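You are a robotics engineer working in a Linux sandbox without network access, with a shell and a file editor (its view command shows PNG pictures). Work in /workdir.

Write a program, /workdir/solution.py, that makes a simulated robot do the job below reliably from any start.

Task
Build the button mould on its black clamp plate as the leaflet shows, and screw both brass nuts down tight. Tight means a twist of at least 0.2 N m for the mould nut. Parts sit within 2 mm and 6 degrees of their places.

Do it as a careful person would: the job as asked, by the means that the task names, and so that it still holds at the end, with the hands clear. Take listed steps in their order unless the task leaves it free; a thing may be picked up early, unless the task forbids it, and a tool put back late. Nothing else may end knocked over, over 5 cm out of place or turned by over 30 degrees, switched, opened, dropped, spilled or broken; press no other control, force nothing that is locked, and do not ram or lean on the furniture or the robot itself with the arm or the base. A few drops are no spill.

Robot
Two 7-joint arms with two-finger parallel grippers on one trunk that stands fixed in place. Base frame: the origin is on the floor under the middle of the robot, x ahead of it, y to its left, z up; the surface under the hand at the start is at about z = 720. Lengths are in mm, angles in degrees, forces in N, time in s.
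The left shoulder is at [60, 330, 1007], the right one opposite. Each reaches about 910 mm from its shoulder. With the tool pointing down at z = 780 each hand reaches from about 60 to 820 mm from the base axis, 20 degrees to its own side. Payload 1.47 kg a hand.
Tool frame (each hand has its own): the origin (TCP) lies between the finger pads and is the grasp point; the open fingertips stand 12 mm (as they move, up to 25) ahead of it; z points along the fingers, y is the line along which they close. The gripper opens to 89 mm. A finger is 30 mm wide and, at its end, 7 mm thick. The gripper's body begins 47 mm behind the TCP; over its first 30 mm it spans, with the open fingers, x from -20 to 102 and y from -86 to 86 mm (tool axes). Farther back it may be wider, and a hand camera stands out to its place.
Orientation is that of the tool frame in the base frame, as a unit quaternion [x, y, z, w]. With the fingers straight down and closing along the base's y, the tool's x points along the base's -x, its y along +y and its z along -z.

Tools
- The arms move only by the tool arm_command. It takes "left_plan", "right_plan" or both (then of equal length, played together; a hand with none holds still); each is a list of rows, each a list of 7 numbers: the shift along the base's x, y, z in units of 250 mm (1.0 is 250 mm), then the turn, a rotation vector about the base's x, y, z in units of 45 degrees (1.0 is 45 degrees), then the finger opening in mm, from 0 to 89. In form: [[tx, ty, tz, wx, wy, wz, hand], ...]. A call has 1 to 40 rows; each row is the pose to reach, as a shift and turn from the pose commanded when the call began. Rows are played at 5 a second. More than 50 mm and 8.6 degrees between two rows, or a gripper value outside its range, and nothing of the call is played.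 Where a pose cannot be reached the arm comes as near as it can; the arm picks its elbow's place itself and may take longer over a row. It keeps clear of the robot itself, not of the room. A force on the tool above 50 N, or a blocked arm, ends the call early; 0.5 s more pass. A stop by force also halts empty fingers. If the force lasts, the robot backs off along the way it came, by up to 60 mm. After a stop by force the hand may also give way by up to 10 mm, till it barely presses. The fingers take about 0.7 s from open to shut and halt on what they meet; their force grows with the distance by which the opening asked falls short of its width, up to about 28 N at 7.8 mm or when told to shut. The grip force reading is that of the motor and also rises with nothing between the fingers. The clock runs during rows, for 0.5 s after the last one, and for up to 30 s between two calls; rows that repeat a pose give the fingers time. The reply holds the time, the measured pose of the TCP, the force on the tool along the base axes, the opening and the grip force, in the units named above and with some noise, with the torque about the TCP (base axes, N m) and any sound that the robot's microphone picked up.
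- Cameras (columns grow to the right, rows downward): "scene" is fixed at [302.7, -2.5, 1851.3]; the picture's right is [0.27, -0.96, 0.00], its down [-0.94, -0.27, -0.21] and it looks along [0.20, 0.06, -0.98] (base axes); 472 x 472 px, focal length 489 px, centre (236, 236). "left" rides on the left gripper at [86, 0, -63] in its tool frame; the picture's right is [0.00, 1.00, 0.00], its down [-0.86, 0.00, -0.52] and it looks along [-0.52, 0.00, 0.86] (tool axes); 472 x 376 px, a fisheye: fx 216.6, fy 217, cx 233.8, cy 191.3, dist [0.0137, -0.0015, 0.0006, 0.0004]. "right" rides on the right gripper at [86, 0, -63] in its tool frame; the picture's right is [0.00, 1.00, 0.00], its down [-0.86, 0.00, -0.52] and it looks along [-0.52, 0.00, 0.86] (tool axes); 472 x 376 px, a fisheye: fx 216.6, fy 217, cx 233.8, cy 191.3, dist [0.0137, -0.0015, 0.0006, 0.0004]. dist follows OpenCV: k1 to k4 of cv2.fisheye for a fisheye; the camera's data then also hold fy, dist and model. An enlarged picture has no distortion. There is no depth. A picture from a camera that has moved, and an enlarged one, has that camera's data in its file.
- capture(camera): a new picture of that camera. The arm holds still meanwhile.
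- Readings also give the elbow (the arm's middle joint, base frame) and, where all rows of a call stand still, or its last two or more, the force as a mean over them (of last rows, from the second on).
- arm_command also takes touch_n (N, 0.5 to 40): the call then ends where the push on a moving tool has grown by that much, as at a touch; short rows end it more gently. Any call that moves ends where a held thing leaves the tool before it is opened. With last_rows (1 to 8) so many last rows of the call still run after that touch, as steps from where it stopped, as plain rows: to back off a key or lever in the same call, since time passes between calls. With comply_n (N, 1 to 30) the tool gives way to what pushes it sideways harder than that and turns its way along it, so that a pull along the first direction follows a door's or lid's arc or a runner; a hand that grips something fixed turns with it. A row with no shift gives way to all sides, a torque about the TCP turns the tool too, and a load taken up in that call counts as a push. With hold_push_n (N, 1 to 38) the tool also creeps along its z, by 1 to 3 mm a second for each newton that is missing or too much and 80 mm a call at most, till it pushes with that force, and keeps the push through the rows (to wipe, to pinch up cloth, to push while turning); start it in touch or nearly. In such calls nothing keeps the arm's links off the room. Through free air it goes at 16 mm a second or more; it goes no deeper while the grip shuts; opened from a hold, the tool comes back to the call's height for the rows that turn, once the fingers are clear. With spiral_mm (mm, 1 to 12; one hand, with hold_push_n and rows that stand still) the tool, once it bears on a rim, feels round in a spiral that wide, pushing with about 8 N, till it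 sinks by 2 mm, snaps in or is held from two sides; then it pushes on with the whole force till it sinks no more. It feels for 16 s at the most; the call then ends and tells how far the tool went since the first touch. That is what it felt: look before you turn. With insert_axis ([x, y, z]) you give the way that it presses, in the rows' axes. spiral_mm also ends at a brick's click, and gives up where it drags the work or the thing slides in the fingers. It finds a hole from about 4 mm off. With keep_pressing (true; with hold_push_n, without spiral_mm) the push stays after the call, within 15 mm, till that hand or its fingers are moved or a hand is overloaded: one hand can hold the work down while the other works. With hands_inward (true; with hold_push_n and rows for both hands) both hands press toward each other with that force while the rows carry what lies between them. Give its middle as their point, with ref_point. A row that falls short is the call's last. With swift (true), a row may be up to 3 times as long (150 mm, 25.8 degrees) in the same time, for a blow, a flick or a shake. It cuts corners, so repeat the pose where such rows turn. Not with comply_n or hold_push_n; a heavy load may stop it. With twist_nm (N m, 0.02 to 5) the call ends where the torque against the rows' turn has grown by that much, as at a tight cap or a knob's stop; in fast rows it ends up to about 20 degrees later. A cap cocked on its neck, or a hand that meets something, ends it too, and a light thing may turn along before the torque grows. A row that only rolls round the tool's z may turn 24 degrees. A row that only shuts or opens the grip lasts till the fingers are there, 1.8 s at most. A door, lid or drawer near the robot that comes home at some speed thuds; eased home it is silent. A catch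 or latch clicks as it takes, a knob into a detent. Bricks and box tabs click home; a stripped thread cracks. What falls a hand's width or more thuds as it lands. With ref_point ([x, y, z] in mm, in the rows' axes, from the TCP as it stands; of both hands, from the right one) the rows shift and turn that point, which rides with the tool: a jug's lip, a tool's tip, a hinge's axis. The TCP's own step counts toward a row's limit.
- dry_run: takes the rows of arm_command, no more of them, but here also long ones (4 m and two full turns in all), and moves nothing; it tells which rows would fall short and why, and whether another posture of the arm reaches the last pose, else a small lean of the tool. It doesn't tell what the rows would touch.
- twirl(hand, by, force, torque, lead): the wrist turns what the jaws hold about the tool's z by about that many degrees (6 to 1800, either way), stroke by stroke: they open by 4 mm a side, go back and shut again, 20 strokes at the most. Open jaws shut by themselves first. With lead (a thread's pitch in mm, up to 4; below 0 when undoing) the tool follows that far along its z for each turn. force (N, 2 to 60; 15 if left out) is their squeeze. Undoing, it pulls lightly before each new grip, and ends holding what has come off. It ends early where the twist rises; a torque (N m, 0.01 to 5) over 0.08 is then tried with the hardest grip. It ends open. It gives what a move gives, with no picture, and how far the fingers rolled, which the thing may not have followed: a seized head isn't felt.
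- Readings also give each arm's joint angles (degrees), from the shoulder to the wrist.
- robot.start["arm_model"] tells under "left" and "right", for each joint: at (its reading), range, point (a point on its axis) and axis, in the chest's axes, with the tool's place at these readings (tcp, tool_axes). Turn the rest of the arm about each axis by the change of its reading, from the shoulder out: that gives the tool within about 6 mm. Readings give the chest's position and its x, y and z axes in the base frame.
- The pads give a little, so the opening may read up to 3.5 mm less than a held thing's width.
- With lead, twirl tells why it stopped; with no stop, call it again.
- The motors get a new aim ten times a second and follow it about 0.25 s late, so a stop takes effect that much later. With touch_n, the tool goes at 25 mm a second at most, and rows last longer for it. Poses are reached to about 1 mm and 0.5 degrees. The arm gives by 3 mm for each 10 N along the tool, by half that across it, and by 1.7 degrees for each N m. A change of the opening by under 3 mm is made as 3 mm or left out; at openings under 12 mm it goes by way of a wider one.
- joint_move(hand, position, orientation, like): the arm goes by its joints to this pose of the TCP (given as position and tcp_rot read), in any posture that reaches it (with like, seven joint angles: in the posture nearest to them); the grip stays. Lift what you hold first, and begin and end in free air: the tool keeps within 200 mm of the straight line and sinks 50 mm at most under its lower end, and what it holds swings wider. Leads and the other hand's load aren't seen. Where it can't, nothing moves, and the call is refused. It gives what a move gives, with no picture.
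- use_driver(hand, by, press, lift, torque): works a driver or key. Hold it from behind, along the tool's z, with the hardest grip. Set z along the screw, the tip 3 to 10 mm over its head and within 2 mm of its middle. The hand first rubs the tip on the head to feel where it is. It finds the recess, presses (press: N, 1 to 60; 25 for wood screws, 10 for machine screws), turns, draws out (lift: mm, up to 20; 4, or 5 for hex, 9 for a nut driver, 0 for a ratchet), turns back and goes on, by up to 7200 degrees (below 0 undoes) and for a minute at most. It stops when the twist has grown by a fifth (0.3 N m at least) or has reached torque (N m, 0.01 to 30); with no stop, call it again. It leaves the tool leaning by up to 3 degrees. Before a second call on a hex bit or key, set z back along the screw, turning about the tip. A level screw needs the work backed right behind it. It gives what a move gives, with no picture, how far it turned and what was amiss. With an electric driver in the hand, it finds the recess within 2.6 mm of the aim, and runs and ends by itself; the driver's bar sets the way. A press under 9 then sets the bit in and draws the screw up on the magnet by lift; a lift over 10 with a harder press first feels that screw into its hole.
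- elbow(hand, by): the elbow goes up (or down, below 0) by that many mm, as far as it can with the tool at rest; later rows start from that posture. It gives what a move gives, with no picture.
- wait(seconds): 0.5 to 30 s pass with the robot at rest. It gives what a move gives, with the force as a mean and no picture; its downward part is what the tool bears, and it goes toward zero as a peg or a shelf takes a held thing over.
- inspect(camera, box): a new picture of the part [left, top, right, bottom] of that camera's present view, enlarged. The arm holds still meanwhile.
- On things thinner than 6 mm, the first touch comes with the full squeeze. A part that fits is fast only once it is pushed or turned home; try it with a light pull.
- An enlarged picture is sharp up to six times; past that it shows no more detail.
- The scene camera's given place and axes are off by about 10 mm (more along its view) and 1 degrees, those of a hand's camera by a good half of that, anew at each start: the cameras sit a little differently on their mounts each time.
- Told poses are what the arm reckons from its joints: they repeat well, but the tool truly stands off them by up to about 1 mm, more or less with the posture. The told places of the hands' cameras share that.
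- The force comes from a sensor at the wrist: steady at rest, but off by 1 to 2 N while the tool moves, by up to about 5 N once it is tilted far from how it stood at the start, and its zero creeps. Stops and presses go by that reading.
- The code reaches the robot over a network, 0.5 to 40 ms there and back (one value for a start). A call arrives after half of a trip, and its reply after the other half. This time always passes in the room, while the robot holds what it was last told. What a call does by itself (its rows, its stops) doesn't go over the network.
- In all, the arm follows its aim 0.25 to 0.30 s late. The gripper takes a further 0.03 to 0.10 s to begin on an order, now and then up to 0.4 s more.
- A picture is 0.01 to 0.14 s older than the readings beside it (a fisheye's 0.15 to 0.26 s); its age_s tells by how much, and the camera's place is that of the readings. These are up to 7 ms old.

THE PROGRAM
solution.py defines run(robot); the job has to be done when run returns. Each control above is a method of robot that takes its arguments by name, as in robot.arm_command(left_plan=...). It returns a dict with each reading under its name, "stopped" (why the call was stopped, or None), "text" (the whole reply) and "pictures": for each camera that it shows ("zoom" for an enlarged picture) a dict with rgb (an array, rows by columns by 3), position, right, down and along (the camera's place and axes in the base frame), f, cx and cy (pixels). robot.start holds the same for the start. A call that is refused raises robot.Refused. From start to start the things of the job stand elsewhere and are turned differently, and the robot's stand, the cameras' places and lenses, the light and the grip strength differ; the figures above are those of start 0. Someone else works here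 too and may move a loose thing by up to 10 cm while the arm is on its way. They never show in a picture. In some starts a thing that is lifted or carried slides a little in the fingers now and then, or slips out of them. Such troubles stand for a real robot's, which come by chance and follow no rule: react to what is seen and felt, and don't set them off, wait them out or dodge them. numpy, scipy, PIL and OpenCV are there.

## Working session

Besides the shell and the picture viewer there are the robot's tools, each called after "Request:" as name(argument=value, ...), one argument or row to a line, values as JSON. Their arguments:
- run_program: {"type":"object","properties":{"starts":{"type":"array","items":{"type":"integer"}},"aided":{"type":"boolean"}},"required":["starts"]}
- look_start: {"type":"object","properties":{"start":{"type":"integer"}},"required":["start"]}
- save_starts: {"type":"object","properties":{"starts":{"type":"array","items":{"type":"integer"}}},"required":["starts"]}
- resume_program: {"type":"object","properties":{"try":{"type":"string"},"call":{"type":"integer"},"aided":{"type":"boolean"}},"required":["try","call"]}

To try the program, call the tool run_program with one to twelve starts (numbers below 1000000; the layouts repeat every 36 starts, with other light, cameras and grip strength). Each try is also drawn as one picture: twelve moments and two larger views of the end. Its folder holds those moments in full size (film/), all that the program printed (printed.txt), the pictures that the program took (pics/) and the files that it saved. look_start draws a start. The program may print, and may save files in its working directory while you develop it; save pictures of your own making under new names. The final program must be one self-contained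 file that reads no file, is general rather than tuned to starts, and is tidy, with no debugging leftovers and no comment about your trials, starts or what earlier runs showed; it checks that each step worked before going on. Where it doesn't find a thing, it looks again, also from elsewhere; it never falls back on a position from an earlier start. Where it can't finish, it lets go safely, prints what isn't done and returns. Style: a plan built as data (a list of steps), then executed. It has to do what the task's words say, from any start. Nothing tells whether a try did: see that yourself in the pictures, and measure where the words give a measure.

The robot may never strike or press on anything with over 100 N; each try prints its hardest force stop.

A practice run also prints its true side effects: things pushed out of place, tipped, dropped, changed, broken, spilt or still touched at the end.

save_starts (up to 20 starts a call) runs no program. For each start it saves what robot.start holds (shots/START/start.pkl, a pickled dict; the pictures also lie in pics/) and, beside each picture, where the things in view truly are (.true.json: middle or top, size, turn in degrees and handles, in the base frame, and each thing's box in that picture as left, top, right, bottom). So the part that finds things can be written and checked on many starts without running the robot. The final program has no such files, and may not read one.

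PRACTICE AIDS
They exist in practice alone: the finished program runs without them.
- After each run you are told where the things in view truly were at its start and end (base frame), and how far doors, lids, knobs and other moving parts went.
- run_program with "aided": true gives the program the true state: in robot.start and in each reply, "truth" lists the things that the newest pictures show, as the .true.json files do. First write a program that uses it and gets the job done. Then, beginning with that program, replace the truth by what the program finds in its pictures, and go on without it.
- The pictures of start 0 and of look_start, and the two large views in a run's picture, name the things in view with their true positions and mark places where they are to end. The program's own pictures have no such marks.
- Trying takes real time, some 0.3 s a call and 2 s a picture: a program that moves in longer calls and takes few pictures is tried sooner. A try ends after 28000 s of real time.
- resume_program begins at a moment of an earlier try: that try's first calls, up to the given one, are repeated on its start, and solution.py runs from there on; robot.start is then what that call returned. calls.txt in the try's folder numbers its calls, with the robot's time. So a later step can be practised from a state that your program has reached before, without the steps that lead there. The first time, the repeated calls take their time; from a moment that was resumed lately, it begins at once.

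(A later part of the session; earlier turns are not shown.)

View /tmp/m0.png

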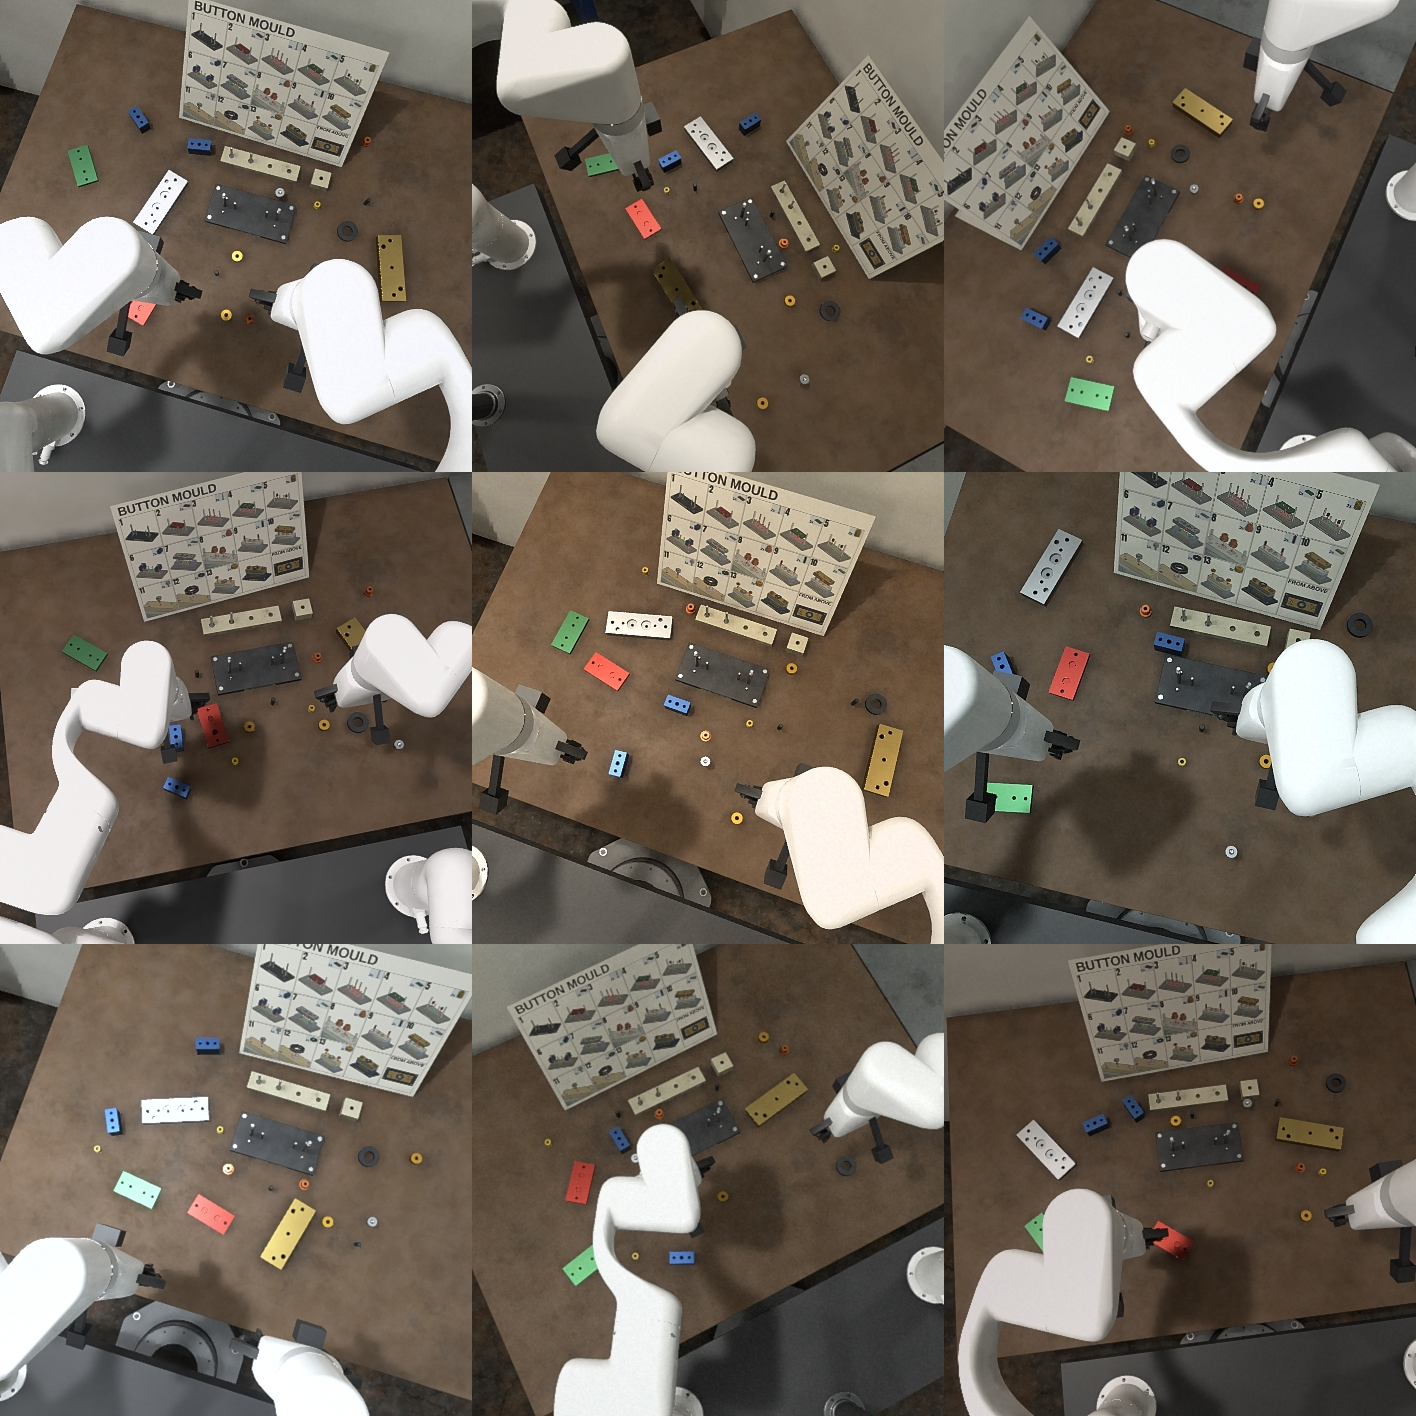

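View /tmp/m1.png

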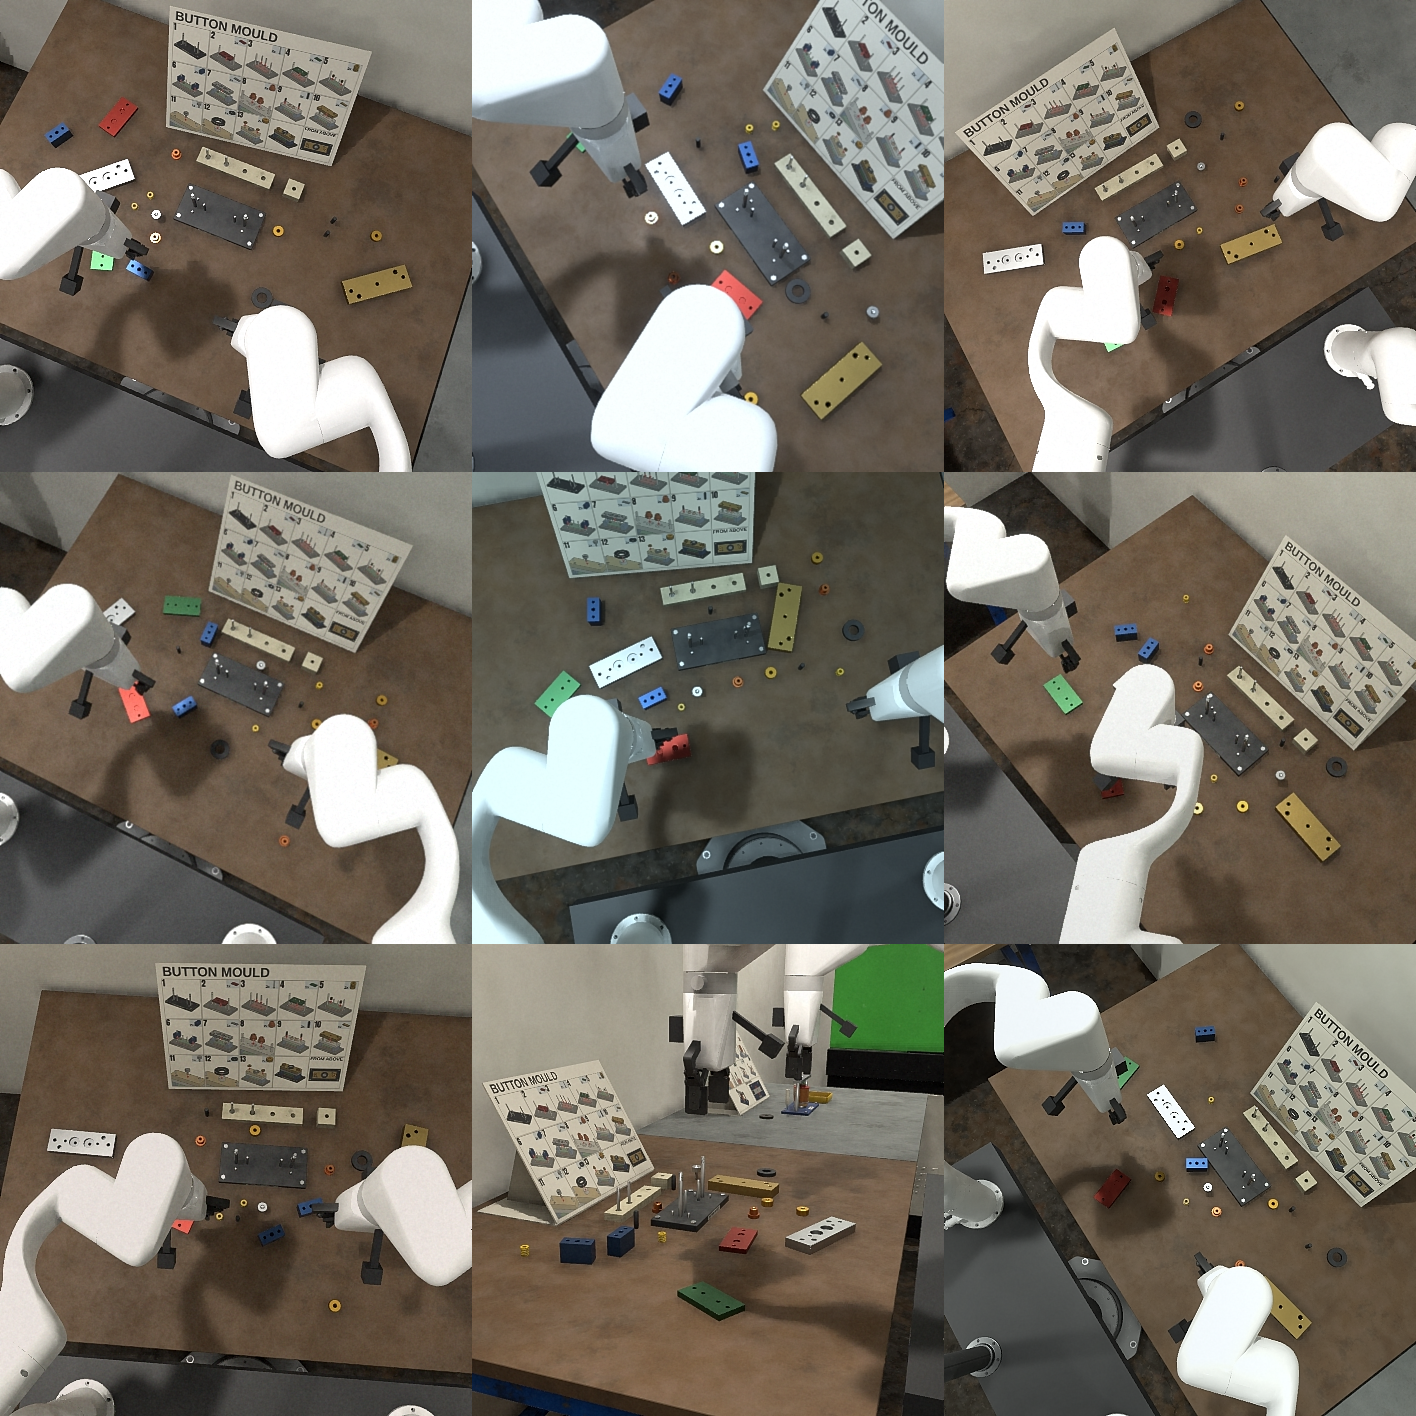

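```bash
cd /workdir; cat > /tmp/b.py <<'EOF'
import json, numpy as np, collections
D=collections.defaultdict(list)
for s in range(18):
    d={}
    for c in ('scene','left','right'):
        for t in json.load(open(f'shots/{s}/pics/000_{c}.true.json'))['things']:
            d[(t['name'],tuple(t['centre']))]=t
    for k,t in d.items(): D[t['name']].append(t['centre'][:2])
    P=[(k[0],np.array(k[1][:2])) for k in d]
    m=min((np.linalg.norm(a[1]-b[1]),a[0],b[0]) for i,a in enumerate(P) for b in P[:i] if 'pin' not in a[0])
    print(s,m)
for n,v in D.items():
    v=np.array(v); print(n, v.min(0), v.max(0), 'max reach', np.minimum(np.hypot(v[:,0]-60,v[:,1]-330),np.hypot(v[:,0]-60,v[:,1]+330)).max())
import pickle
for s in range(18):
    st=pickle.load(open(f'shots/{s}/start.pkl','rb'))
    print(s, st['left_tcp_rot'], st['left_joint angles'], st['right_joint angles'], {k:v for k,v in st['pictures']['left'].items() if k in('f','cx','cy','dist')})
EOF
python3 /tmp/b.py
```

```text
0 (np.float64(81.00617260431454), 'riser block', 'ejector pin')
1 (np.float64(73.38937252763509), 'guide pillar', 'return spring')
2 (np.float64(71.19691004531025), 'return spring', 'retainer plate')
3 (np.float64(87.86353054595519), 'riser block', 'ejector plate')
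4 (np.float64(44.28317965096906), 'core insert', 'ejector pin')
5 (np.float64(70.51950084905593), 'return spring', 'guide pillar')
6 (np.float64(58.9406481131655), 'sprue bush', 'guide pillar')
7 (np.float64(51.86520991955976), 'core insert', 'ejector pin')
8 (np.float64(40.792156108742276), 'mould nut', 'guide pillar')
9 (np.float64(37.21558813185679), 'guide pillar', 'guide pillar')
10 (np.float64(56.79788728465171), 'return spring', 'return spring')
11 (np.float64(75.92759709091287), 'core insert', 'core insert')
12 (np.float64(63.702433234531945), 'riser block', 'ejector pin')
13 (np.float64(46.647615158762406), 'sprue bush', 'return spring')
14 (np.float64(44.598206241955516), 'core insert', 'guide pillar')
15 (np.float64(40.52159917870962), 'guide pillar', 'return spring')
16 (np.float64(69.63476143421474), 'guide pillar', 'ejector pin')
17 (np.float64(62.5859409132754), 'sprue bush', 'core insert')
ejector plate [340. -26.] [752. 382.] max reach 693.9510069161944
retainer plate [329. 155.] [739. 481.] max reach 694.5192581923125
core plate [336.  -5.] [784. 463.] max reach 724.6633701243634
cavity plate [ 386. -449.] [684.  59.] max reach 662.6499830227116
riser block [ 356. -110.] [882. 490.] max reach 848.1538775481723
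ejector pin [735. -66.] [835. 182.] max reach 835.4453901961516
return spring [ 400. -230.] [845. 343.] max reach 796.5437841073144
core insert [ 309. -412.] [864. 208.] max reach 818.6159050494927
guide pillar [ 450. -424.] [734. 283.] max reach 725.5460012983326
sprue bush [ 327. -376.] [695. 187.] max reach 703.5865263064665
locating ring [ 374. -403.] [799. -75.] max reach 743.1049723962288
mould nut [ 459. -255.] [680. 147.] max reach 646.4433463189175
0 [-0.001, 1.0, 0.001, -0.001] [62.7, -27.1, -24.0, 118.2, -10.7, 87.0, -138.2] [47.2, -14.1, -8.6, 108.1, -2.1, 85.8, -140.9] {'f': 216.6, 'cx': 233.8, 'cy': 191.3, 'dist': array([ 0.0137, -0.0015,  0.0006,  0.0004])}
1 [0.001, 1.0, -0.001, 0.002] [35.9, -24.2, -14.9, 117.1, -6.0, 86.2, -157.5] [50.0, -19.0, -12.6, 113.4, -4.1, 85.0, -141.6] {'f': 216.6, 'cx': 233.8, 'cy': 191.3, 'dist': array([ 0.0137, -0.0015,  0.0006,  0.0004])}
2 [0.0, 1.0, 0.0, 0.0] [36.3, -23.7, -15.1, 118.5, -6.0, 84.5, -157.0] [82.2, -28.1, -47.0, 114.5, -20.3, 85.8, -139.7] {'f': 216.6, 'cx': 233.8, 'cy': 191.3, 'dist': array([ 0.0137, -0.0015,  0.0006,  0.0004])}
3 [-0.001, 1.0, 0.0, 0.0] [27.0, -6.3, 1.9, 116.5, 0.2, 69.8, -151.1] [76.6, -37.5, -44.0, 123.4, -25.2, 86.1, -139.0] {'f': 216.6, 'cx': 233.8, 'cy': 191.3, 'dist': array([ 0.0137, -0.0015,  0.0006,  0.0004])}
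4 [0.0, 1.0, 0.0, 0.0] [60.8, -24.3, -22.0, 115.8, -8.9, 86.9, -139.0] [75.7, -39.1, -43.5, 124.5, -25.9, 86.3, -138.9] {'f': 216.6, 'cx': 233.8, 'cy': 191.3, 'dist': array([ 0.0137, -0.0015,  0.0006,  0.0004])}
5 [-0.001, 1.0, 0.002, 0.001] [84.0, -37.6, -47.5, 119.8, -27.0, 88.0, -135.7] [12.5, 3.0, 16.3, 102.0, -0.9, 75.1, -151.0] {'f': 216.6, 'cx': 233.8, 'cy': 191.3, 'dist': array([ 0.0137, -0.0015,  0.0006,  0.0004])}
6 [0.0, 1.0, 0.0, -0.001] [49.6, -15.3, -11.0, 115.3, -2.9, 79.8, -140.5] [59.9, -34.1, -22.7, 121.0, -12.5, 91.0, -139.4] {'f': 216.6, 'cx': 233.8, 'cy': 191.3, 'dist': array([ 0.0137, -0.0015,  0.0006,  0.0004])}
7 [0.0, 1.0, 0.0, 0.0] [52.9, -9.8, -23.2, 112.9, -3.9, 76.1, -149.1] [78.6, -35.0, -45.8, 123.2, -24.5, 83.4, -138.5] {'f': 216.6, 'cx': 233.8, 'cy': 191.3, 'dist': array([ 0.0137, -0.0015,  0.0006,  0.0004])}
8 [-0.001, 1.0, 0.0, 0.0] [33.0, -32.7, -16.4, 126.7, -8.8, 84.9, -160.1] [60.6, -22.6, -21.9, 118.3, -8.3, 82.9, -138.7] {'f': 216.6, 'cx': 233.8, 'cy': 191.3, 'dist': array([ 0.0137, -0.0015,  0.0006,  0.0004])}
9 [0.0, 1.0, 0.0, 0.0] [73.2, -22.4, -43.3, 122.9, -15.8, 74.4, -143.5] [60.8, -24.6, -22.6, 120.9, -9.4, 82.3, -138.6] {'f': 216.6, 'cx': 233.8, 'cy': 191.3, 'dist': array([ 0.0137, -0.0015,  0.0006,  0.0004])}
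10 [0.0, 1.0, 0.0, 0.0] [63.1, -22.0, -35.0, 121.2, -12.7, 77.4, -147.1] [47.1, -18.1, -10.1, 118.5, -3.2, 79.3, -141.9] {'f': 216.6, 'cx': 233.8, 'cy': 191.3, 'dist': array([ 0.0137, -0.0015,  0.0006,  0.0004])}
11 [0.0, 1.0, 0.0, 0.0] [24.0, 4.1, 12.2, 109.6, -0.9, 66.3, -143.5] [64.0, -38.0, -47.5, 127.4, -27.3, 81.4, -152.4] {'f': 216.6, 'cx': 233.8, 'cy': 191.3, 'dist': array([ 0.0137, -0.0015,  0.0006,  0.0004])}
12 [-0.001, 1.0, 0.0, 0.0] [51.5, -8.2, -22.0, 117.5, -3.3, 70.2, -149.1] [84.9, -41.8, -58.4, 125.9, -35.0, 81.2, -139.4] {'f': 216.6, 'cx': 233.8, 'cy': 191.3, 'dist': array([ 0.0137, -0.0015,  0.0006,  0.0004])}
13 [0.0, 1.0, 0.0, 0.0] [69.5, -27.9, -46.1, 120.6, -20.0, 80.1, -149.6] [82.1, -25.7, -49.6, 121.6, -19.8, 76.5, -139.7] {'f': 216.6, 'cx': 233.8, 'cy': 191.3, 'dist': array([ 0.0137, -0.0015,  0.0006,  0.0004])}
14 [0.0, 1.0, 0.0, 0.0] [61.1, -24.2, -22.4, 117.7, -9.0, 84.9, -138.7] [58.3, -27.5, -20.9, 118.0, -9.6, 88.1, -140.2] {'f': 216.6, 'cx': 233.8, 'cy': 191.3, 'dist': array([ 0.0137, -0.0015,  0.0006,  0.0004])}
15 [0.0, 1.0, 0.0, 0.0] [40.0, -10.9, -13.0, 120.9, -2.6, 69.7, -151.9] [83.2, -19.8, -50.1, 117.8, -15.5, 75.7, -141.3] {'f': 216.6, 'cx': 233.8, 'cy': 191.3, 'dist': array([ 0.0137, -0.0015,  0.0006,  0.0004])}
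16 [-0.001, 1.0, 0.0, 0.001] [91.4, -27.7, -66.6, 118.2, -26.3, 75.1, -145.3] [82.4, -24.4, -50.9, 124.1, -19.7, 72.9, -139.8] {'f': 216.6, 'cx': 233.8, 'cy': 191.3, 'dist': array([ 0.0137, -0.0015,  0.0006,  0.0004])}
17 [0.0, 1.0, 0.0, 0.0] [71.5, -26.7, -49.0, 120.6, -20.2, 78.4, -150.0] [80.9, -29.5, -49.1, 124.5, -22.5, 76.8, -138.9] {'f': 216.6, 'cx': 233.8, 'cy': 191.3, 'dist': array([ 0.0137, -0.0015,  0.0006,  0.0004])}
```

```bash
mkdir -p /workdir/dev; cd /workdir; cat > solution.py <<'EOF'
import numpy as np, time, os, sys, pickle
from scipy.spatial.transform import Rotation as Rot
from PIL import Image
DOWN=np.diag([-1.,1,-1])
def rz(a): return Rot.from_euler('z',a,degrees=True).as_matrix()
def ry(a): return Rot.from_euler('y',a,degrees=True).as_matrix()
class A:
    def __init__(s,robot): s.r=robot; s.last=robot.start; s.open={'left':89,'right':89}
    def pose(s,h): return np.array(s.last[h+'_position']), Rot.from_quat(s.last[h+'_tcp_rot']).as_matrix()
    def move(s,h,p,R,op=None,step=40,hold=1,**kw):
        if op is not None: s.open[h]=op
        p0,R0=s.pose(h); d=np.array(p)-p0; w=Rot.from_matrix(R@R0.T).as_rotvec(degrees=True)
        n=int(max(1,np.ceil(np.linalg.norm(d)/step),np.ceil(np.linalg.norm(w)/8)))
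        rows=[list(d*k/n/250)+list(w*k/n/45)+[s.open[h]] for k in list(range(1,n+1))+[n]*hold]
        t=time.time()
        s.last=s.r.arm_command(**{h+'_plan':rows},**kw)
        p1,R1=s.pose(h)
        print('move',h,np.round(p,1),'err',np.round(p1-p,2),np.round(Rot.from_matrix(R1@R.T).as_rotvec(degrees=True),2),'t %.2f'%(time.time()-t),s.last['clock'],s.last['stopped'],list(s.last['pictures'].keys()))
        return s.last
def run(robot):
    print(os.getcwd(), os.path.exists('/workdir/dev'), os.cpu_count())
    a=A(robot)
    r=a.move('right',[380,-330,1050],DOWN); print(r['text'])
    a.move('left',[560,50,950],DOWN)
    for k in range(2): a.move('left',[560,50,950],DOWN)
    t=time.time(); r=robot.capture(camera='left'); print(time.time()-t, r['text'])
    t=time.time(); r=robot.inspect(camera='left',box=[150,100,330,280]); print(time.time()-t, r['text'], {k:v for k,v in r['pictures']['zoom'].items() if k!='rgb'})
    print(r.keys())
    a.move('left',[620,50,900],DOWN)
    r=robot.capture(camera='left')
    r=robot.inspect(camera='left',box=[100,60,370,330]); print({k:v for k,v in r['pictures']['zoom'].items() if k!='rgb'})
    r=robot.inspect(camera='left',box=[100,160,370,300]); print({k:(v if k!='rgb' else v.shape) for k,v in r['pictures']['zoom'].items()})
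    r=robot.inspect(camera='left',box=[10,10,110,110]); print({k:(v if k!='rgb' else v.shape) for k,v in r['pictures']['zoom'].items()})
    print(robot.dry_run(left_plan=[[0.8,0,-0.5,0,0,0,89]]))
    print(robot.dry_run(left_plan=[[0,0,0,0,0,2,89]]))
    print(robot.dry_run(left_plan=[[0,0,0,0,0,-2,89]]))
EOF
```

```text
(no output)
```

Request:
run_program(
  starts=[0],
  aided=true,
)

```text
start 0: the program ran to its end; ended at 8 s after 14 calls; force stops 0; side effects: none; picture: runs/004_start0/film.png
truly, at the start (base frame, mm): ejector plate middle [343.0, 226.0, 725.0], turned -14.0 degrees; retainer plate middle [615.0, 475.0, 725.0], turned -145.0 degrees; core plate middle [578.0, 262.0, 729.0], turned 164.0 degrees; cavity plate middle [572.0, -297.0, 731.0], turned -164.0 degrees; riser block middle [762.0, 376.0, 738.0], turned 140.0 degrees; ejector pin middle [735.0, 132.0, 754.0], turned -90.0 degrees; return spring middle [674.0, -97.0, 728.0], turned -150.0 degrees; core insert middle [371.0, -15.0, 730.0], turned -139.0 degrees; guide pillar middle [711.0, -209.0, 738.0], turned -102.0 degrees; riser block middle [734.0, 213.0, 738.0], turned -170.0 degrees; ejector pin middle [735.0, 84.0, 754.0], turned -90.0 degrees; return spring middle [485.0, -148.0, 728.0], turned -48.0 degrees; core insert middle [864.0, -176.0, 730.0], turned 170.0 degrees; guide pillar middle [450.0, 86.0, 738.0], turned 80.0 degrees; sprue bush middle [672.0, -4.0, 737.0], turned 141.0 degrees; locating ring middle [632.0, -182.0, 725.0], turned -56.0 degrees
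truly, at the end (base frame, mm): ejector plate middle [343.0, 226.0, 725.0], turned -14.0 degrees; retainer plate middle [615.0, 475.0, 725.0], turned -145.0 degrees; core plate middle [578.0, 262.0, 729.0], turned 164.0 degrees; cavity plate middle [572.0, -297.0, 731.0], turned -164.0 degrees; riser block middle [762.0, 376.0, 738.0], turned 140.0 degrees; ejector pin middle [735.0, 132.0, 754.0], turned -90.0 degrees; return spring middle [674.0, -97.0, 728.0], turned -150.0 degrees; core insert middle [371.0, -15.0, 730.0], turned -139.0 degrees; guide pillar middle [711.0, -209.0, 738.0], turned -102.0 degrees; riser block middle [734.0, 213.0, 738.0], turned -170.0 degrees; ejector pin middle [735.0, 84.0, 754.0], turned -90.0 degrees; return spring middle [485.0, -148.0, 728.0], turned -48.0 degrees; core insert middle [864.0, -176.0, 730.0], turned 170.0 degrees; guide pillar middle [450.0, 86.0, 738.0], turned 80.0 degrees; sprue bush middle [672.0, -4.0, 737.0], turned 141.0 degrees; locating ring middle [632.0, -182.0, 725.0], turned -56.0 degrees
ches the last pose)', 'left hand would fall short': 'row 1 (row 1: joint 7 at its end (1 is at the shoulder); short by 0.0 mm and 35.0 degrees; another posture of the arm reaches the last pose)', 'truth': [{'name': 'ejector plate', 'centre': [343.0, 226.0, 725.0], 'size': [96.0, 50.0, 10.0], 'yaw': -14.0, 'tilt': 0, 'foot_top_z': [720.0, 730.0]}, {'name': 'retainer plate', 'centre': [615.0, 475.0, 725.0], 'size': [96.0, 50.0, 10.0], 'yaw': -145.0, 'tilt': 0, 'foot_top_z': [720.0, 730.0]}, {'name': 'core plate', 'centre': [578.0, 262.0, 729.0], 'size': [152.0, 54.0, 18.0], 'yaw': 164.0, 'tilt': 0, 'foot_top_z': [720.0, 738.0]}, {'name': 'cavity plate', 'centre': [572.0, -297.0, 731.0], 'size': [152.0, 54.0, 22.0],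 'yaw': -164.0, 'tilt': 0, 'foot_top_z': [720.0, 742.0]}, {'name': 'riser block', 'centre': [762.0, 376.0, 738.0], 'size': [26.0, 54.0, 36.0], 'yaw': 140.0, 'tilt': 0, 'foot_top_z': [720.0, 756.0]}, {'name': 'ejector pin', 'centre': [735.0, 132.0, 754.0], 'size': [12.0, 12.0, 60.0], 'yaw': -90.0, 'tilt': 0, 'foot_top_z': [724.0, 783.0]}, {'name': 'return spring', 'centre': [674.0, -97.0, 728.0], 'size': [14.0, 14.0, 16.0], 'yaw': -150.0, 'tilt': 0, 'foot_top_z': [720.0, 736.0]}, {'name': 'core insert', 'centre': [371.0, -15.0, 730.0], 'size': [24.0, 24.0, 20.0], 'yaw': -139.0, 'tilt': 0, 'foot_top_z': [720.0, 740.0]}, {'name': 'guide pillar', 'centre': [711.0, -209.0, 738.0], 'size': [10.0, 10.0, 36.0], 'yaw': -102.0, 'tilt': 0, 'foot_top_z': [720.0, 756.0]}, {'name': 'riser block', 'centre': [734.0, 213.0, 738.0], 'size': [26.0, 54.0, 36.0], 'yaw': -170.0, 'tilt': 0, 'foot_top_z': [720.0, 756.0]}, {'name': 'ejector pin', 'centre': [735.0, 84.0, 754.0], 'size': [12.0, 12.0, 60.0], 'yaw': -90.0, 'tilt': 0, 'foot_top_z': [724.0, 783.0]}, {'name': 'return spring', 'centre': [485.0, -148.0, 728.0], 'size': [14.0, 14.0, 16.0], 'yaw': -48.0, 'tilt': 0, 'foot_top_z': [720.0, 736.0]}, {'name': 'core insert', 'centre': [864.0, -176.0, 730.0], 'size': [24.0, 24.0, 20.0], 'yaw': 170.0, 'tilt': 0, 'foot_top_z': [720.0, 740.0]}, {'name': 'guide pillar', 'centre': [450.0, 86.0, 738.0], 'size': [10.0, 10.0, 36.0], 'yaw': 80.0, 'tilt': 0, 'foot_top_z': [720.0, 756.0]}, {'name': 'sprue bush', 'centre': [672.0, -4.0, 737.0], 'size': [22.0, 22.0, 34.0], 'yaw': 141.0, 'tilt': 0, 'foot_top_z': [720.0, 754.0]}, {'name': 'locating ring', 'centre': [632.0, -182.0, 725.0], 'size': [48.0, 48.0, 10.0], 'yaw': -56.0, 'tilt': 0, 'foot_top_z': [720.0, 730.0]}], 'pictures': {}}
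```

```bash
cd /workdir; d=$(ls -d runs/* | tail -1); cat $d/printed.txt; ls $d/pics; cat $d/calls.txt
```

```text
/workdir/runs/004_start0 True 2
move right [ 380 -330 1050] err [-0.1  0.3 -0.4] [0. 0. 0.] t 1.29 2.2 None []
clock: 2.2
left_position: [361.8, 150.6, 1100.0]
left_tcp_rot: [-0.001, 1.0, 0.001, -0.001]
left_force: [0.4, -0.4, 0.1]
left_moment: [0.06, 0.06, -0.01]
left_opening: 89.0
left_gripper_force: 0.0
left_joint angles: [62.7, -27.1, -24.0, 118.2, -10.7, 87.0, -138.2]
left_elbow: [36.9, 419.9, 1289.9]
right_position: [379.9, -329.7, 1049.6]
right_tcp_rot: [0.0, 1.0, 0.0, 0.0]
right_force: [0.2, 0.1, 0.1]
right_moment: [-0.02, 0.02, 0.0]
right_opening: 89.0
right_gripper_force: 0.1
right_joint angles: [35.1, -35.8, -26.1, 131.5, -15.0, 81.7, -164.3]
right_elbow: [-36.0, -424.9, 1272.1]
right joints allow a turn about the tool's z of: [360.0, -80.0]
chest position: [-0.2, -0.1, 1007.2]
chest axes: [[1.0, -0.0001, 0.0], [0.0001, 1.0, 0.0], [0.0, 0.0, 1.0]]
move left [560  50 950] err [ 0.1 -0.2 -0.4] [0.11 0.11 0.  ] t 1.35 4.3 None []
move left [560  50 950] err [-0.1 -0.2  0.7] [0.11 0.   0.11] t 0.48 5.2 None []
move left [560  50 950] err [-0.4  0.7 -0.4] [-0.34 -0.11  0.11] t 0.73 6.2 None []
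0.7894859313964844 taken
0.6401681900024414 2.31 times; it has an f, cx and cy of its own {'position': array([ 473.3,   51.4, 1012.8]), 'right': array([-4.0e-04,  1.0e+00, -8.1e-03]), 'down': array([0.8545, 0.0046, 0.5195]), 'along': array([ 0.5196, -0.0067, -0.8545]), 'f': 500.4, 'cx': 217.5, 'cy': 239.8, 'age_s': 0.225}
dict_keys(['stopped', 'text', '2.31 times; it has an f, cx and cy of its own', 'truth', 'pictures'])
move left [620  50 900] err [ 0.1 -0.6  0.2] [-0.11 -0.23 -0.46] t 0.79 7.5 None []
{'position': array([534.2,  50.5, 963.1]), 'right': array([ 0.0088,  1.    , -0.0021]), 'down': array([ 0.8541, -0.0065,  0.5201]), 'along': array([ 0.52  , -0.0063, -0.8541]), 'f': 277.3, 'cx': 233.0, 'cy': 227.0, 'age_s': 0.234}
{'position': array([534.2,  50.5, 963.1]), 'right': array([ 0.0088,  1.    , -0.002 ]), 'down': array([ 0.8541, -0.0065,  0.5201]), 'along': array([ 0.52  , -0.0063, -0.8541]), 'f': 298.2, 'cx': 233.0, 'cy': 165.5, 'age_s': 0.21, 'rgb': (472, 472, 3)}
{'position': array([534.2,  50.6, 963.1]), 'right': array([ 0.0088,  1.    , -0.002 ]), 'down': array([ 0.8541, -0.0065,  0.52  ]), 'along': array([ 0.52  , -0.0063, -0.8541]), 'f': 277.3, 'cx': 594.5, 'cy': 594.5, 'age_s': 0.22, 'rgb': (472, 472, 3)}
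{'stopped': None, 'text': 'left hand would fall short: row 1 (row 1: the arm is stretched; short by 113.0 mm and 0.0 degrees; no clear posture reaches the last pose from here)', 'left hand would fall short': 'row 1 (row 1: the arm is stretched; short by 113.0 mm and 0.0 degrees; no clear posture reaches the last pose from here)', 'truth': [{'name': 'ejector plate', 'centre': [343.0, 226.0, 725.0], 'size': [96.0, 50.0, 10.0], 'yaw': -14.0, 'tilt': 0, 'foot_top_z': [720.0, 730.0]}, {'name': 'retainer plate', 'centre': [615.0, 475.0, 725.0], 'size': [96.0, 50.0, 10.0], 'yaw': -145.0, 'tilt': 0, 'foot_top_z': [720.0, 730.0]}, {'name': 'core plate', 'centre': [578.0, 262.0, 729.0], 'size': [152.0, 54.0, 18.0], 'yaw': 164.0, 'tilt': 0, 'foot_top_z': [720.0, 738.0]}, {'name': 'cavity plate', 'centre': [572.0, -297.0, 731.0], 'size': [152.0, 54.0, 22.0], 'yaw': -164.0, 'tilt': 0, 'foot_top_z': [720.0, 742.0]}, {'name': 'riser block', 'centre': [762.0, 376.0, 738.0], 'size': [26.0, 54.0, 36.0], 'yaw': 140.0, 'tilt': 0, 'foot_top_z': [720.0, 756.0]}, {'name': 'ejector pin', 'centre': [735.0, 132.0, 754.0], 'size': [12.0, 12.0, 60.0], 'yaw': -90.0, 'tilt': 0, 'foot_top_z': [724.0, 783.0]}, {'name': 'return spring', 'centre': [674.0, -97.0, 728.0], 'size': [14.0, 14.0, 16.0], 'yaw': -150.0, 'tilt': 0, 'foot_top_z': [720.0, 736.0]}, {'name': 'core insert', 'centre': [371.0, -15.0, 730.0], 'size': [24.0, 24.0, 20.0], 'yaw': -139.0, 'tilt': 0, 'foot_top_z': [720.0, 740.0]}, {'name': 'guide pillar', 'centre': [711.0, -209.0, 738.0], 'size': [10.0, 10.0, 36.0], 'yaw': -102.0, 'tilt': 0, 'foot_top_z': [720.0, 756.0]}, {'name': 'riser block', 'centre': [734.0, 213.0, 738.0], 'size': [26.0, 54.0, 36.0], 'yaw': -170.0, 'tilt': 0, 'foot_top_z': [720.0, 756.0]}, {'name': 'ejector pin', 'centre':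 [735.0, 84.0, 754.0], 'size': [12.0, 12.0, 60.0], 'yaw': -90.0, 'tilt': 0, 'foot_top_z': [724.0, 783.0]}, {'name': 'return spring', 'centre': [485.0, -148.0, 728.0], 'size': [14.0, 14.0, 16.0], 'yaw': -48.0, 'tilt': 0, 'foot_top_z': [720.0, 736.0]}, {'name': 'core insert', 'centre': [864.0, -176.0, 730.0], 'size': [24.0, 24.0, 20.0], 'yaw': 170.0, 'tilt': 0, 'foot_top_z': [720.0, 740.0]}, {'name': 'guide pillar', 'centre': [450.0, 86.0, 738.0], 'size': [10.0, 10.0, 36.0], 'yaw': 80.0, 'tilt': 0, 'foot_top_z': [720.0, 756.0]}, {'name': 'sprue bush', 'centre': [672.0, -4.0, 737.0], 'size': [22.0, 22.0, 34.0], 'yaw': 141.0, 'tilt': 0, 'foot_top_z': [720.0, 754.0]}, {'name': 'locating ring', 'centre': [632.0, -182.0, 725.0], 'size': [48.0, 48.0, 10.0], 'yaw': -56.0, 'tilt': 0, 'foot_top_z': [720.0, 730.0]}], 'pictures': {}}
{'stopped': None, 'text': 'every row is in reach', 'every row is in reach': '', 'truth': [{'name': 'ejector plate', 'centre': [343.0, 226.0, 725.0], 'size': [96.0, 50.0, 10.0], 'yaw': -14.0, 'tilt': 0, 'foot_top_z': [720.0, 730.0]}, {'name': 'retainer plate', 'centre': [615.0, 475.0, 725.0], 'size': [96.0, 50.0, 10.0], 'yaw': -145.0, 'tilt': 0, 'foot_top_z': [720.0, 730.0]}, {'name': 'core plate', 'centre': [578.0, 262.0, 729.0], 'size': [152.0, 54.0, 18.0], 'yaw': 164.0, 'tilt': 0, 'foot_top_z': [720.0, 738.0]}, {'name': 'cavity plate', 'centre': [572.0, -297.0, 731.0], 'size': [152.0, 54.0, 22.0], 'yaw': -164.0, 'tilt': 0, 'foot_top_z': [720.0, 742.0]}, {'name': 'riser block', 'centre': [762.0, 376.0, 738.0], 'size': [26.0, 54.0, 36.0], 'yaw': 140.0, 'tilt': 0, 'foot_top_z': [720.0, 756.0]}, {'name': 'ejector pin', 'centre': [735.0, 132.0, 754.0], 'size': [12.0, 12.0, 60.0], 'yaw': -90.0, 'tilt': 0, 'foot_top_z': [724.0, 783.0]}, {'name': 'return spring',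 'centre': [674.0, -97.0, 728.0], 'size': [14.0, 14.0, 16.0], 'yaw': -150.0, 'tilt': 0, 'foot_top_z': [720.0, 736.0]}, {'name': 'core insert', 'centre': [371.0, -15.0, 730.0], 'size': [24.0, 24.0, 20.0], 'yaw': -139.0, 'tilt': 0, 'foot_top_z': [720.0, 740.0]}, {'name': 'guide pillar', 'centre': [711.0, -209.0, 738.0], 'size': [10.0, 10.0, 36.0], 'yaw': -102.0, 'tilt': 0, 'foot_top_z': [720.0, 756.0]}, {'name': 'riser block', 'centre': [734.0, 213.0, 738.0], 'size': [26.0, 54.0, 36.0], 'yaw': -170.0, 'tilt': 0, 'foot_top_z': [720.0, 756.0]}, {'name': 'ejector pin', 'centre': [735.0, 84.0, 754.0], 'size': [12.0, 12.0, 60.0], 'yaw': -90.0, 'tilt': 0, 'foot_top_z': [724.0, 783.0]}, {'name': 'return spring', 'centre': [485.0, -148.0, 728.0], 'size': [14.0, 14.0, 16.0], 'yaw': -48.0, 'tilt': 0, 'foot_top_z': [720.0, 736.0]}, {'name': 'core insert', 'centre': [864.0, -176.0, 730.0], 'size': [24.0, 24.0, 20.0], 'yaw': 170.0, 'tilt': 0, 'foot_top_z': [720.0, 740.0]}, {'name': 'guide pillar', 'centre': [450.0, 86.0, 738.0], 'size': [10.0, 10.0, 36.0], 'yaw': 80.0, 'tilt': 0, 'foot_top_z': [720.0, 756.0]}, {'name': 'sprue bush', 'centre': [672.0, -4.0, 737.0], 'size': [22.0, 22.0, 34.0], 'yaw': 141.0, 'tilt': 0, 'foot_top_z': [720.0, 754.0]}, {'name': 'locating ring', 'centre': [632.0, -182.0, 725.0], 'size': [48.0, 48.0, 10.0], 'yaw': -56.0, 'tilt': 0, 'foot_top_z': [720.0, 730.0]}], 'pictures': {}}
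{'stopped': None, 'text': 'left hand would fall short: row 1 (row 1: joint 7 at its end (1 is at the shoulder); short by 0.0 mm and 35.0 degrees; another posture of the arm reaches the last pose)', 'left hand would fall short': 'row 1 (row 1: joint 7 at its end (1 is at the shoulder); short by 0.0 mm and 35.0 degrees; another posture of the arm reaches the last pose)', 'truth': [{'name': 'ejector plate', 'centre': [343.0, 226.0, 725.0], 'size': [96.0, 50.0, 10.0], 'yaw': -14.0, 'tilt': 0, 'foot_top_z': [720.0, 730.0]}, {'name': 'retainer plate', 'centre': [615.0, 475.0, 725.0], 'size': [96.0, 50.0, 10.0], 'yaw': -145.0, 'tilt': 0, 'foot_top_z': [720.0, 730.0]}, {'name': 'core plate', 'centre': [578.0, 262.0, 729.0], 'size': [152.0, 54.0, 18.0], 'yaw': 164.0, 'tilt': 0, 'foot_top_z': [720.0, 738.0]}, {'name': 'cavity plate', 'centre': [572.0, -297.0, 731.0], 'size': [152.0, 54.0, 22.0], 'yaw': -164.0, 'tilt': 0, 'foot_top_z': [720.0, 742.0]}, {'name': 'riser block', 'centre': [762.0, 376.0, 738.0], 'size': [26.0, 54.0, 36.0], 'yaw': 140.0, 'tilt': 0, 'foot_top_z': [720.0, 756.0]}, {'name': 'ejector pin', 'centre': [735.0, 132.0, 754.0], 'size': [12.0, 12.0, 60.0], 'yaw': -90.0, 'tilt': 0, 'foot_top_z': [724.0, 783.0]}, {'name': 'return spring', 'centre': [674.0, -97.0, 728.0], 'size': [14.0, 14.0, 16.0], 'yaw': -150.0, 'tilt': 0, 'foot_top_z': [720.0, 736.0]}, {'name': 'core insert', 'centre': [371.0, -15.0, 730.0], 'size': [24.0, 24.0, 20.0], 'yaw': -139.0, 'tilt': 0, 'foot_top_z': [720.0, 740.0]}, {'name': 'guide pillar', 'centre': [711.0, -209.0, 738.0], 'size': [10.0, 10.0, 36.0], 'yaw': -102.0, 'tilt': 0, 'foot_top_z': [720.0, 756.0]}, {'name': 'riser block', 'centre': [734.0, 213.0, 738.0], 'size': [26.0, 54.0, 36.0], 'yaw': -170.0, 'tilt': 0, 'foot_top_z': [720.0,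 756.0]}, {'name': 'ejector pin', 'centre': [735.0, 84.0, 754.0], 'size': [12.0, 12.0, 60.0], 'yaw': -90.0, 'tilt': 0, 'foot_top_z': [724.0, 783.0]}, {'name': 'return spring', 'centre': [485.0, -148.0, 728.0], 'size': [14.0, 14.0, 16.0], 'yaw': -48.0, 'tilt': 0, 'foot_top_z': [720.0, 736.0]}, {'name': 'core insert', 'centre': [864.0, -176.0, 730.0], 'size': [24.0, 24.0, 20.0], 'yaw': 170.0, 'tilt': 0, 'foot_top_z': [720.0, 740.0]}, {'name': 'guide pillar', 'centre': [450.0, 86.0, 738.0], 'size': [10.0, 10.0, 36.0], 'yaw': 80.0, 'tilt': 0, 'foot_top_z': [720.0, 756.0]}, {'name': 'sprue bush', 'centre': [672.0, -4.0, 737.0], 'size': [22.0, 22.0, 34.0], 'yaw': 141.0, 'tilt': 0, 'foot_top_z': [720.0, 754.0]}, {'name': 'locating ring', 'centre': [632.0, -182.0, 725.0], 'size': [48.0, 48.0, 10.0], 'yaw': -56.0, 'tilt': 0, 'foot_top_z': [720.0, 730.0]}], 'pictures': {}}
000_left.json
000_left.png
000_right.json
000_right.png
000_scene.json
000_scene.png
006_left.json
006_left.png
007_zoom.json
007_zoom.png
009_left.json
009_left.png
010_zoom.json
010_zoom.png
011_zoom.json
011_zoom.png
012_zoom.json
012_zoom.png
1 2.2 s arm_command
2 4.3 s arm_command
3 5.2 s arm_command
4 6.2 s arm_command
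5 6.2 s capture
6 6.2 s inspect
7 7.5 s arm_command
8 7.5 s capture
9 7.5 s inspect
10 7.5 s inspect
11 7.5 s inspect
12 7.6 s dry_run
13 7.6 s dry_run
14 7.6 s dry_run
```

```bash
cd /workdir; cat > dev/mont.py <<'EOF'
import sys, numpy as np
from PIL import Image, ImageDraw
def mont(files, out, cols=3, scale=1.0, label=True):
    ims=[Image.open(f).convert('RGB') if isinstance(f,str) else Image.fromarray(f) for f in files]
    if scale!=1: ims=[i.resize((int(i.width*scale),int(i.height*scale)),Image.LANCZOS) for i in ims]
    w=max(i.width for i in ims); h=max(i.height for i in ims)
    rows=(len(ims)+cols-1)//cols
    M=Image.new('RGB',(w*min(cols,len(ims)),h*rows))
    for k,i in enumerate(ims):
        M.paste(i,((k%cols)*w,(k//cols)*h))
        if label and isinstance(files[k],str): ImageDraw.Draw(M).text(((k%cols)*w+3,(k//cols)*h+3),files[k].split('/')[-1],fill=(0,255,255))
    M.save(out)
if __name__=='__main__':
    mont(sys.argv[4:], sys.argv[1], int(sys.argv[2]), float(sys.argv[3]))
EOF
python3 dev/mont.py /tmp/m.png 3 1 runs/004_start0/pics/0{06,07,09,10,11,12}*.png
```

```text
(no output)
```

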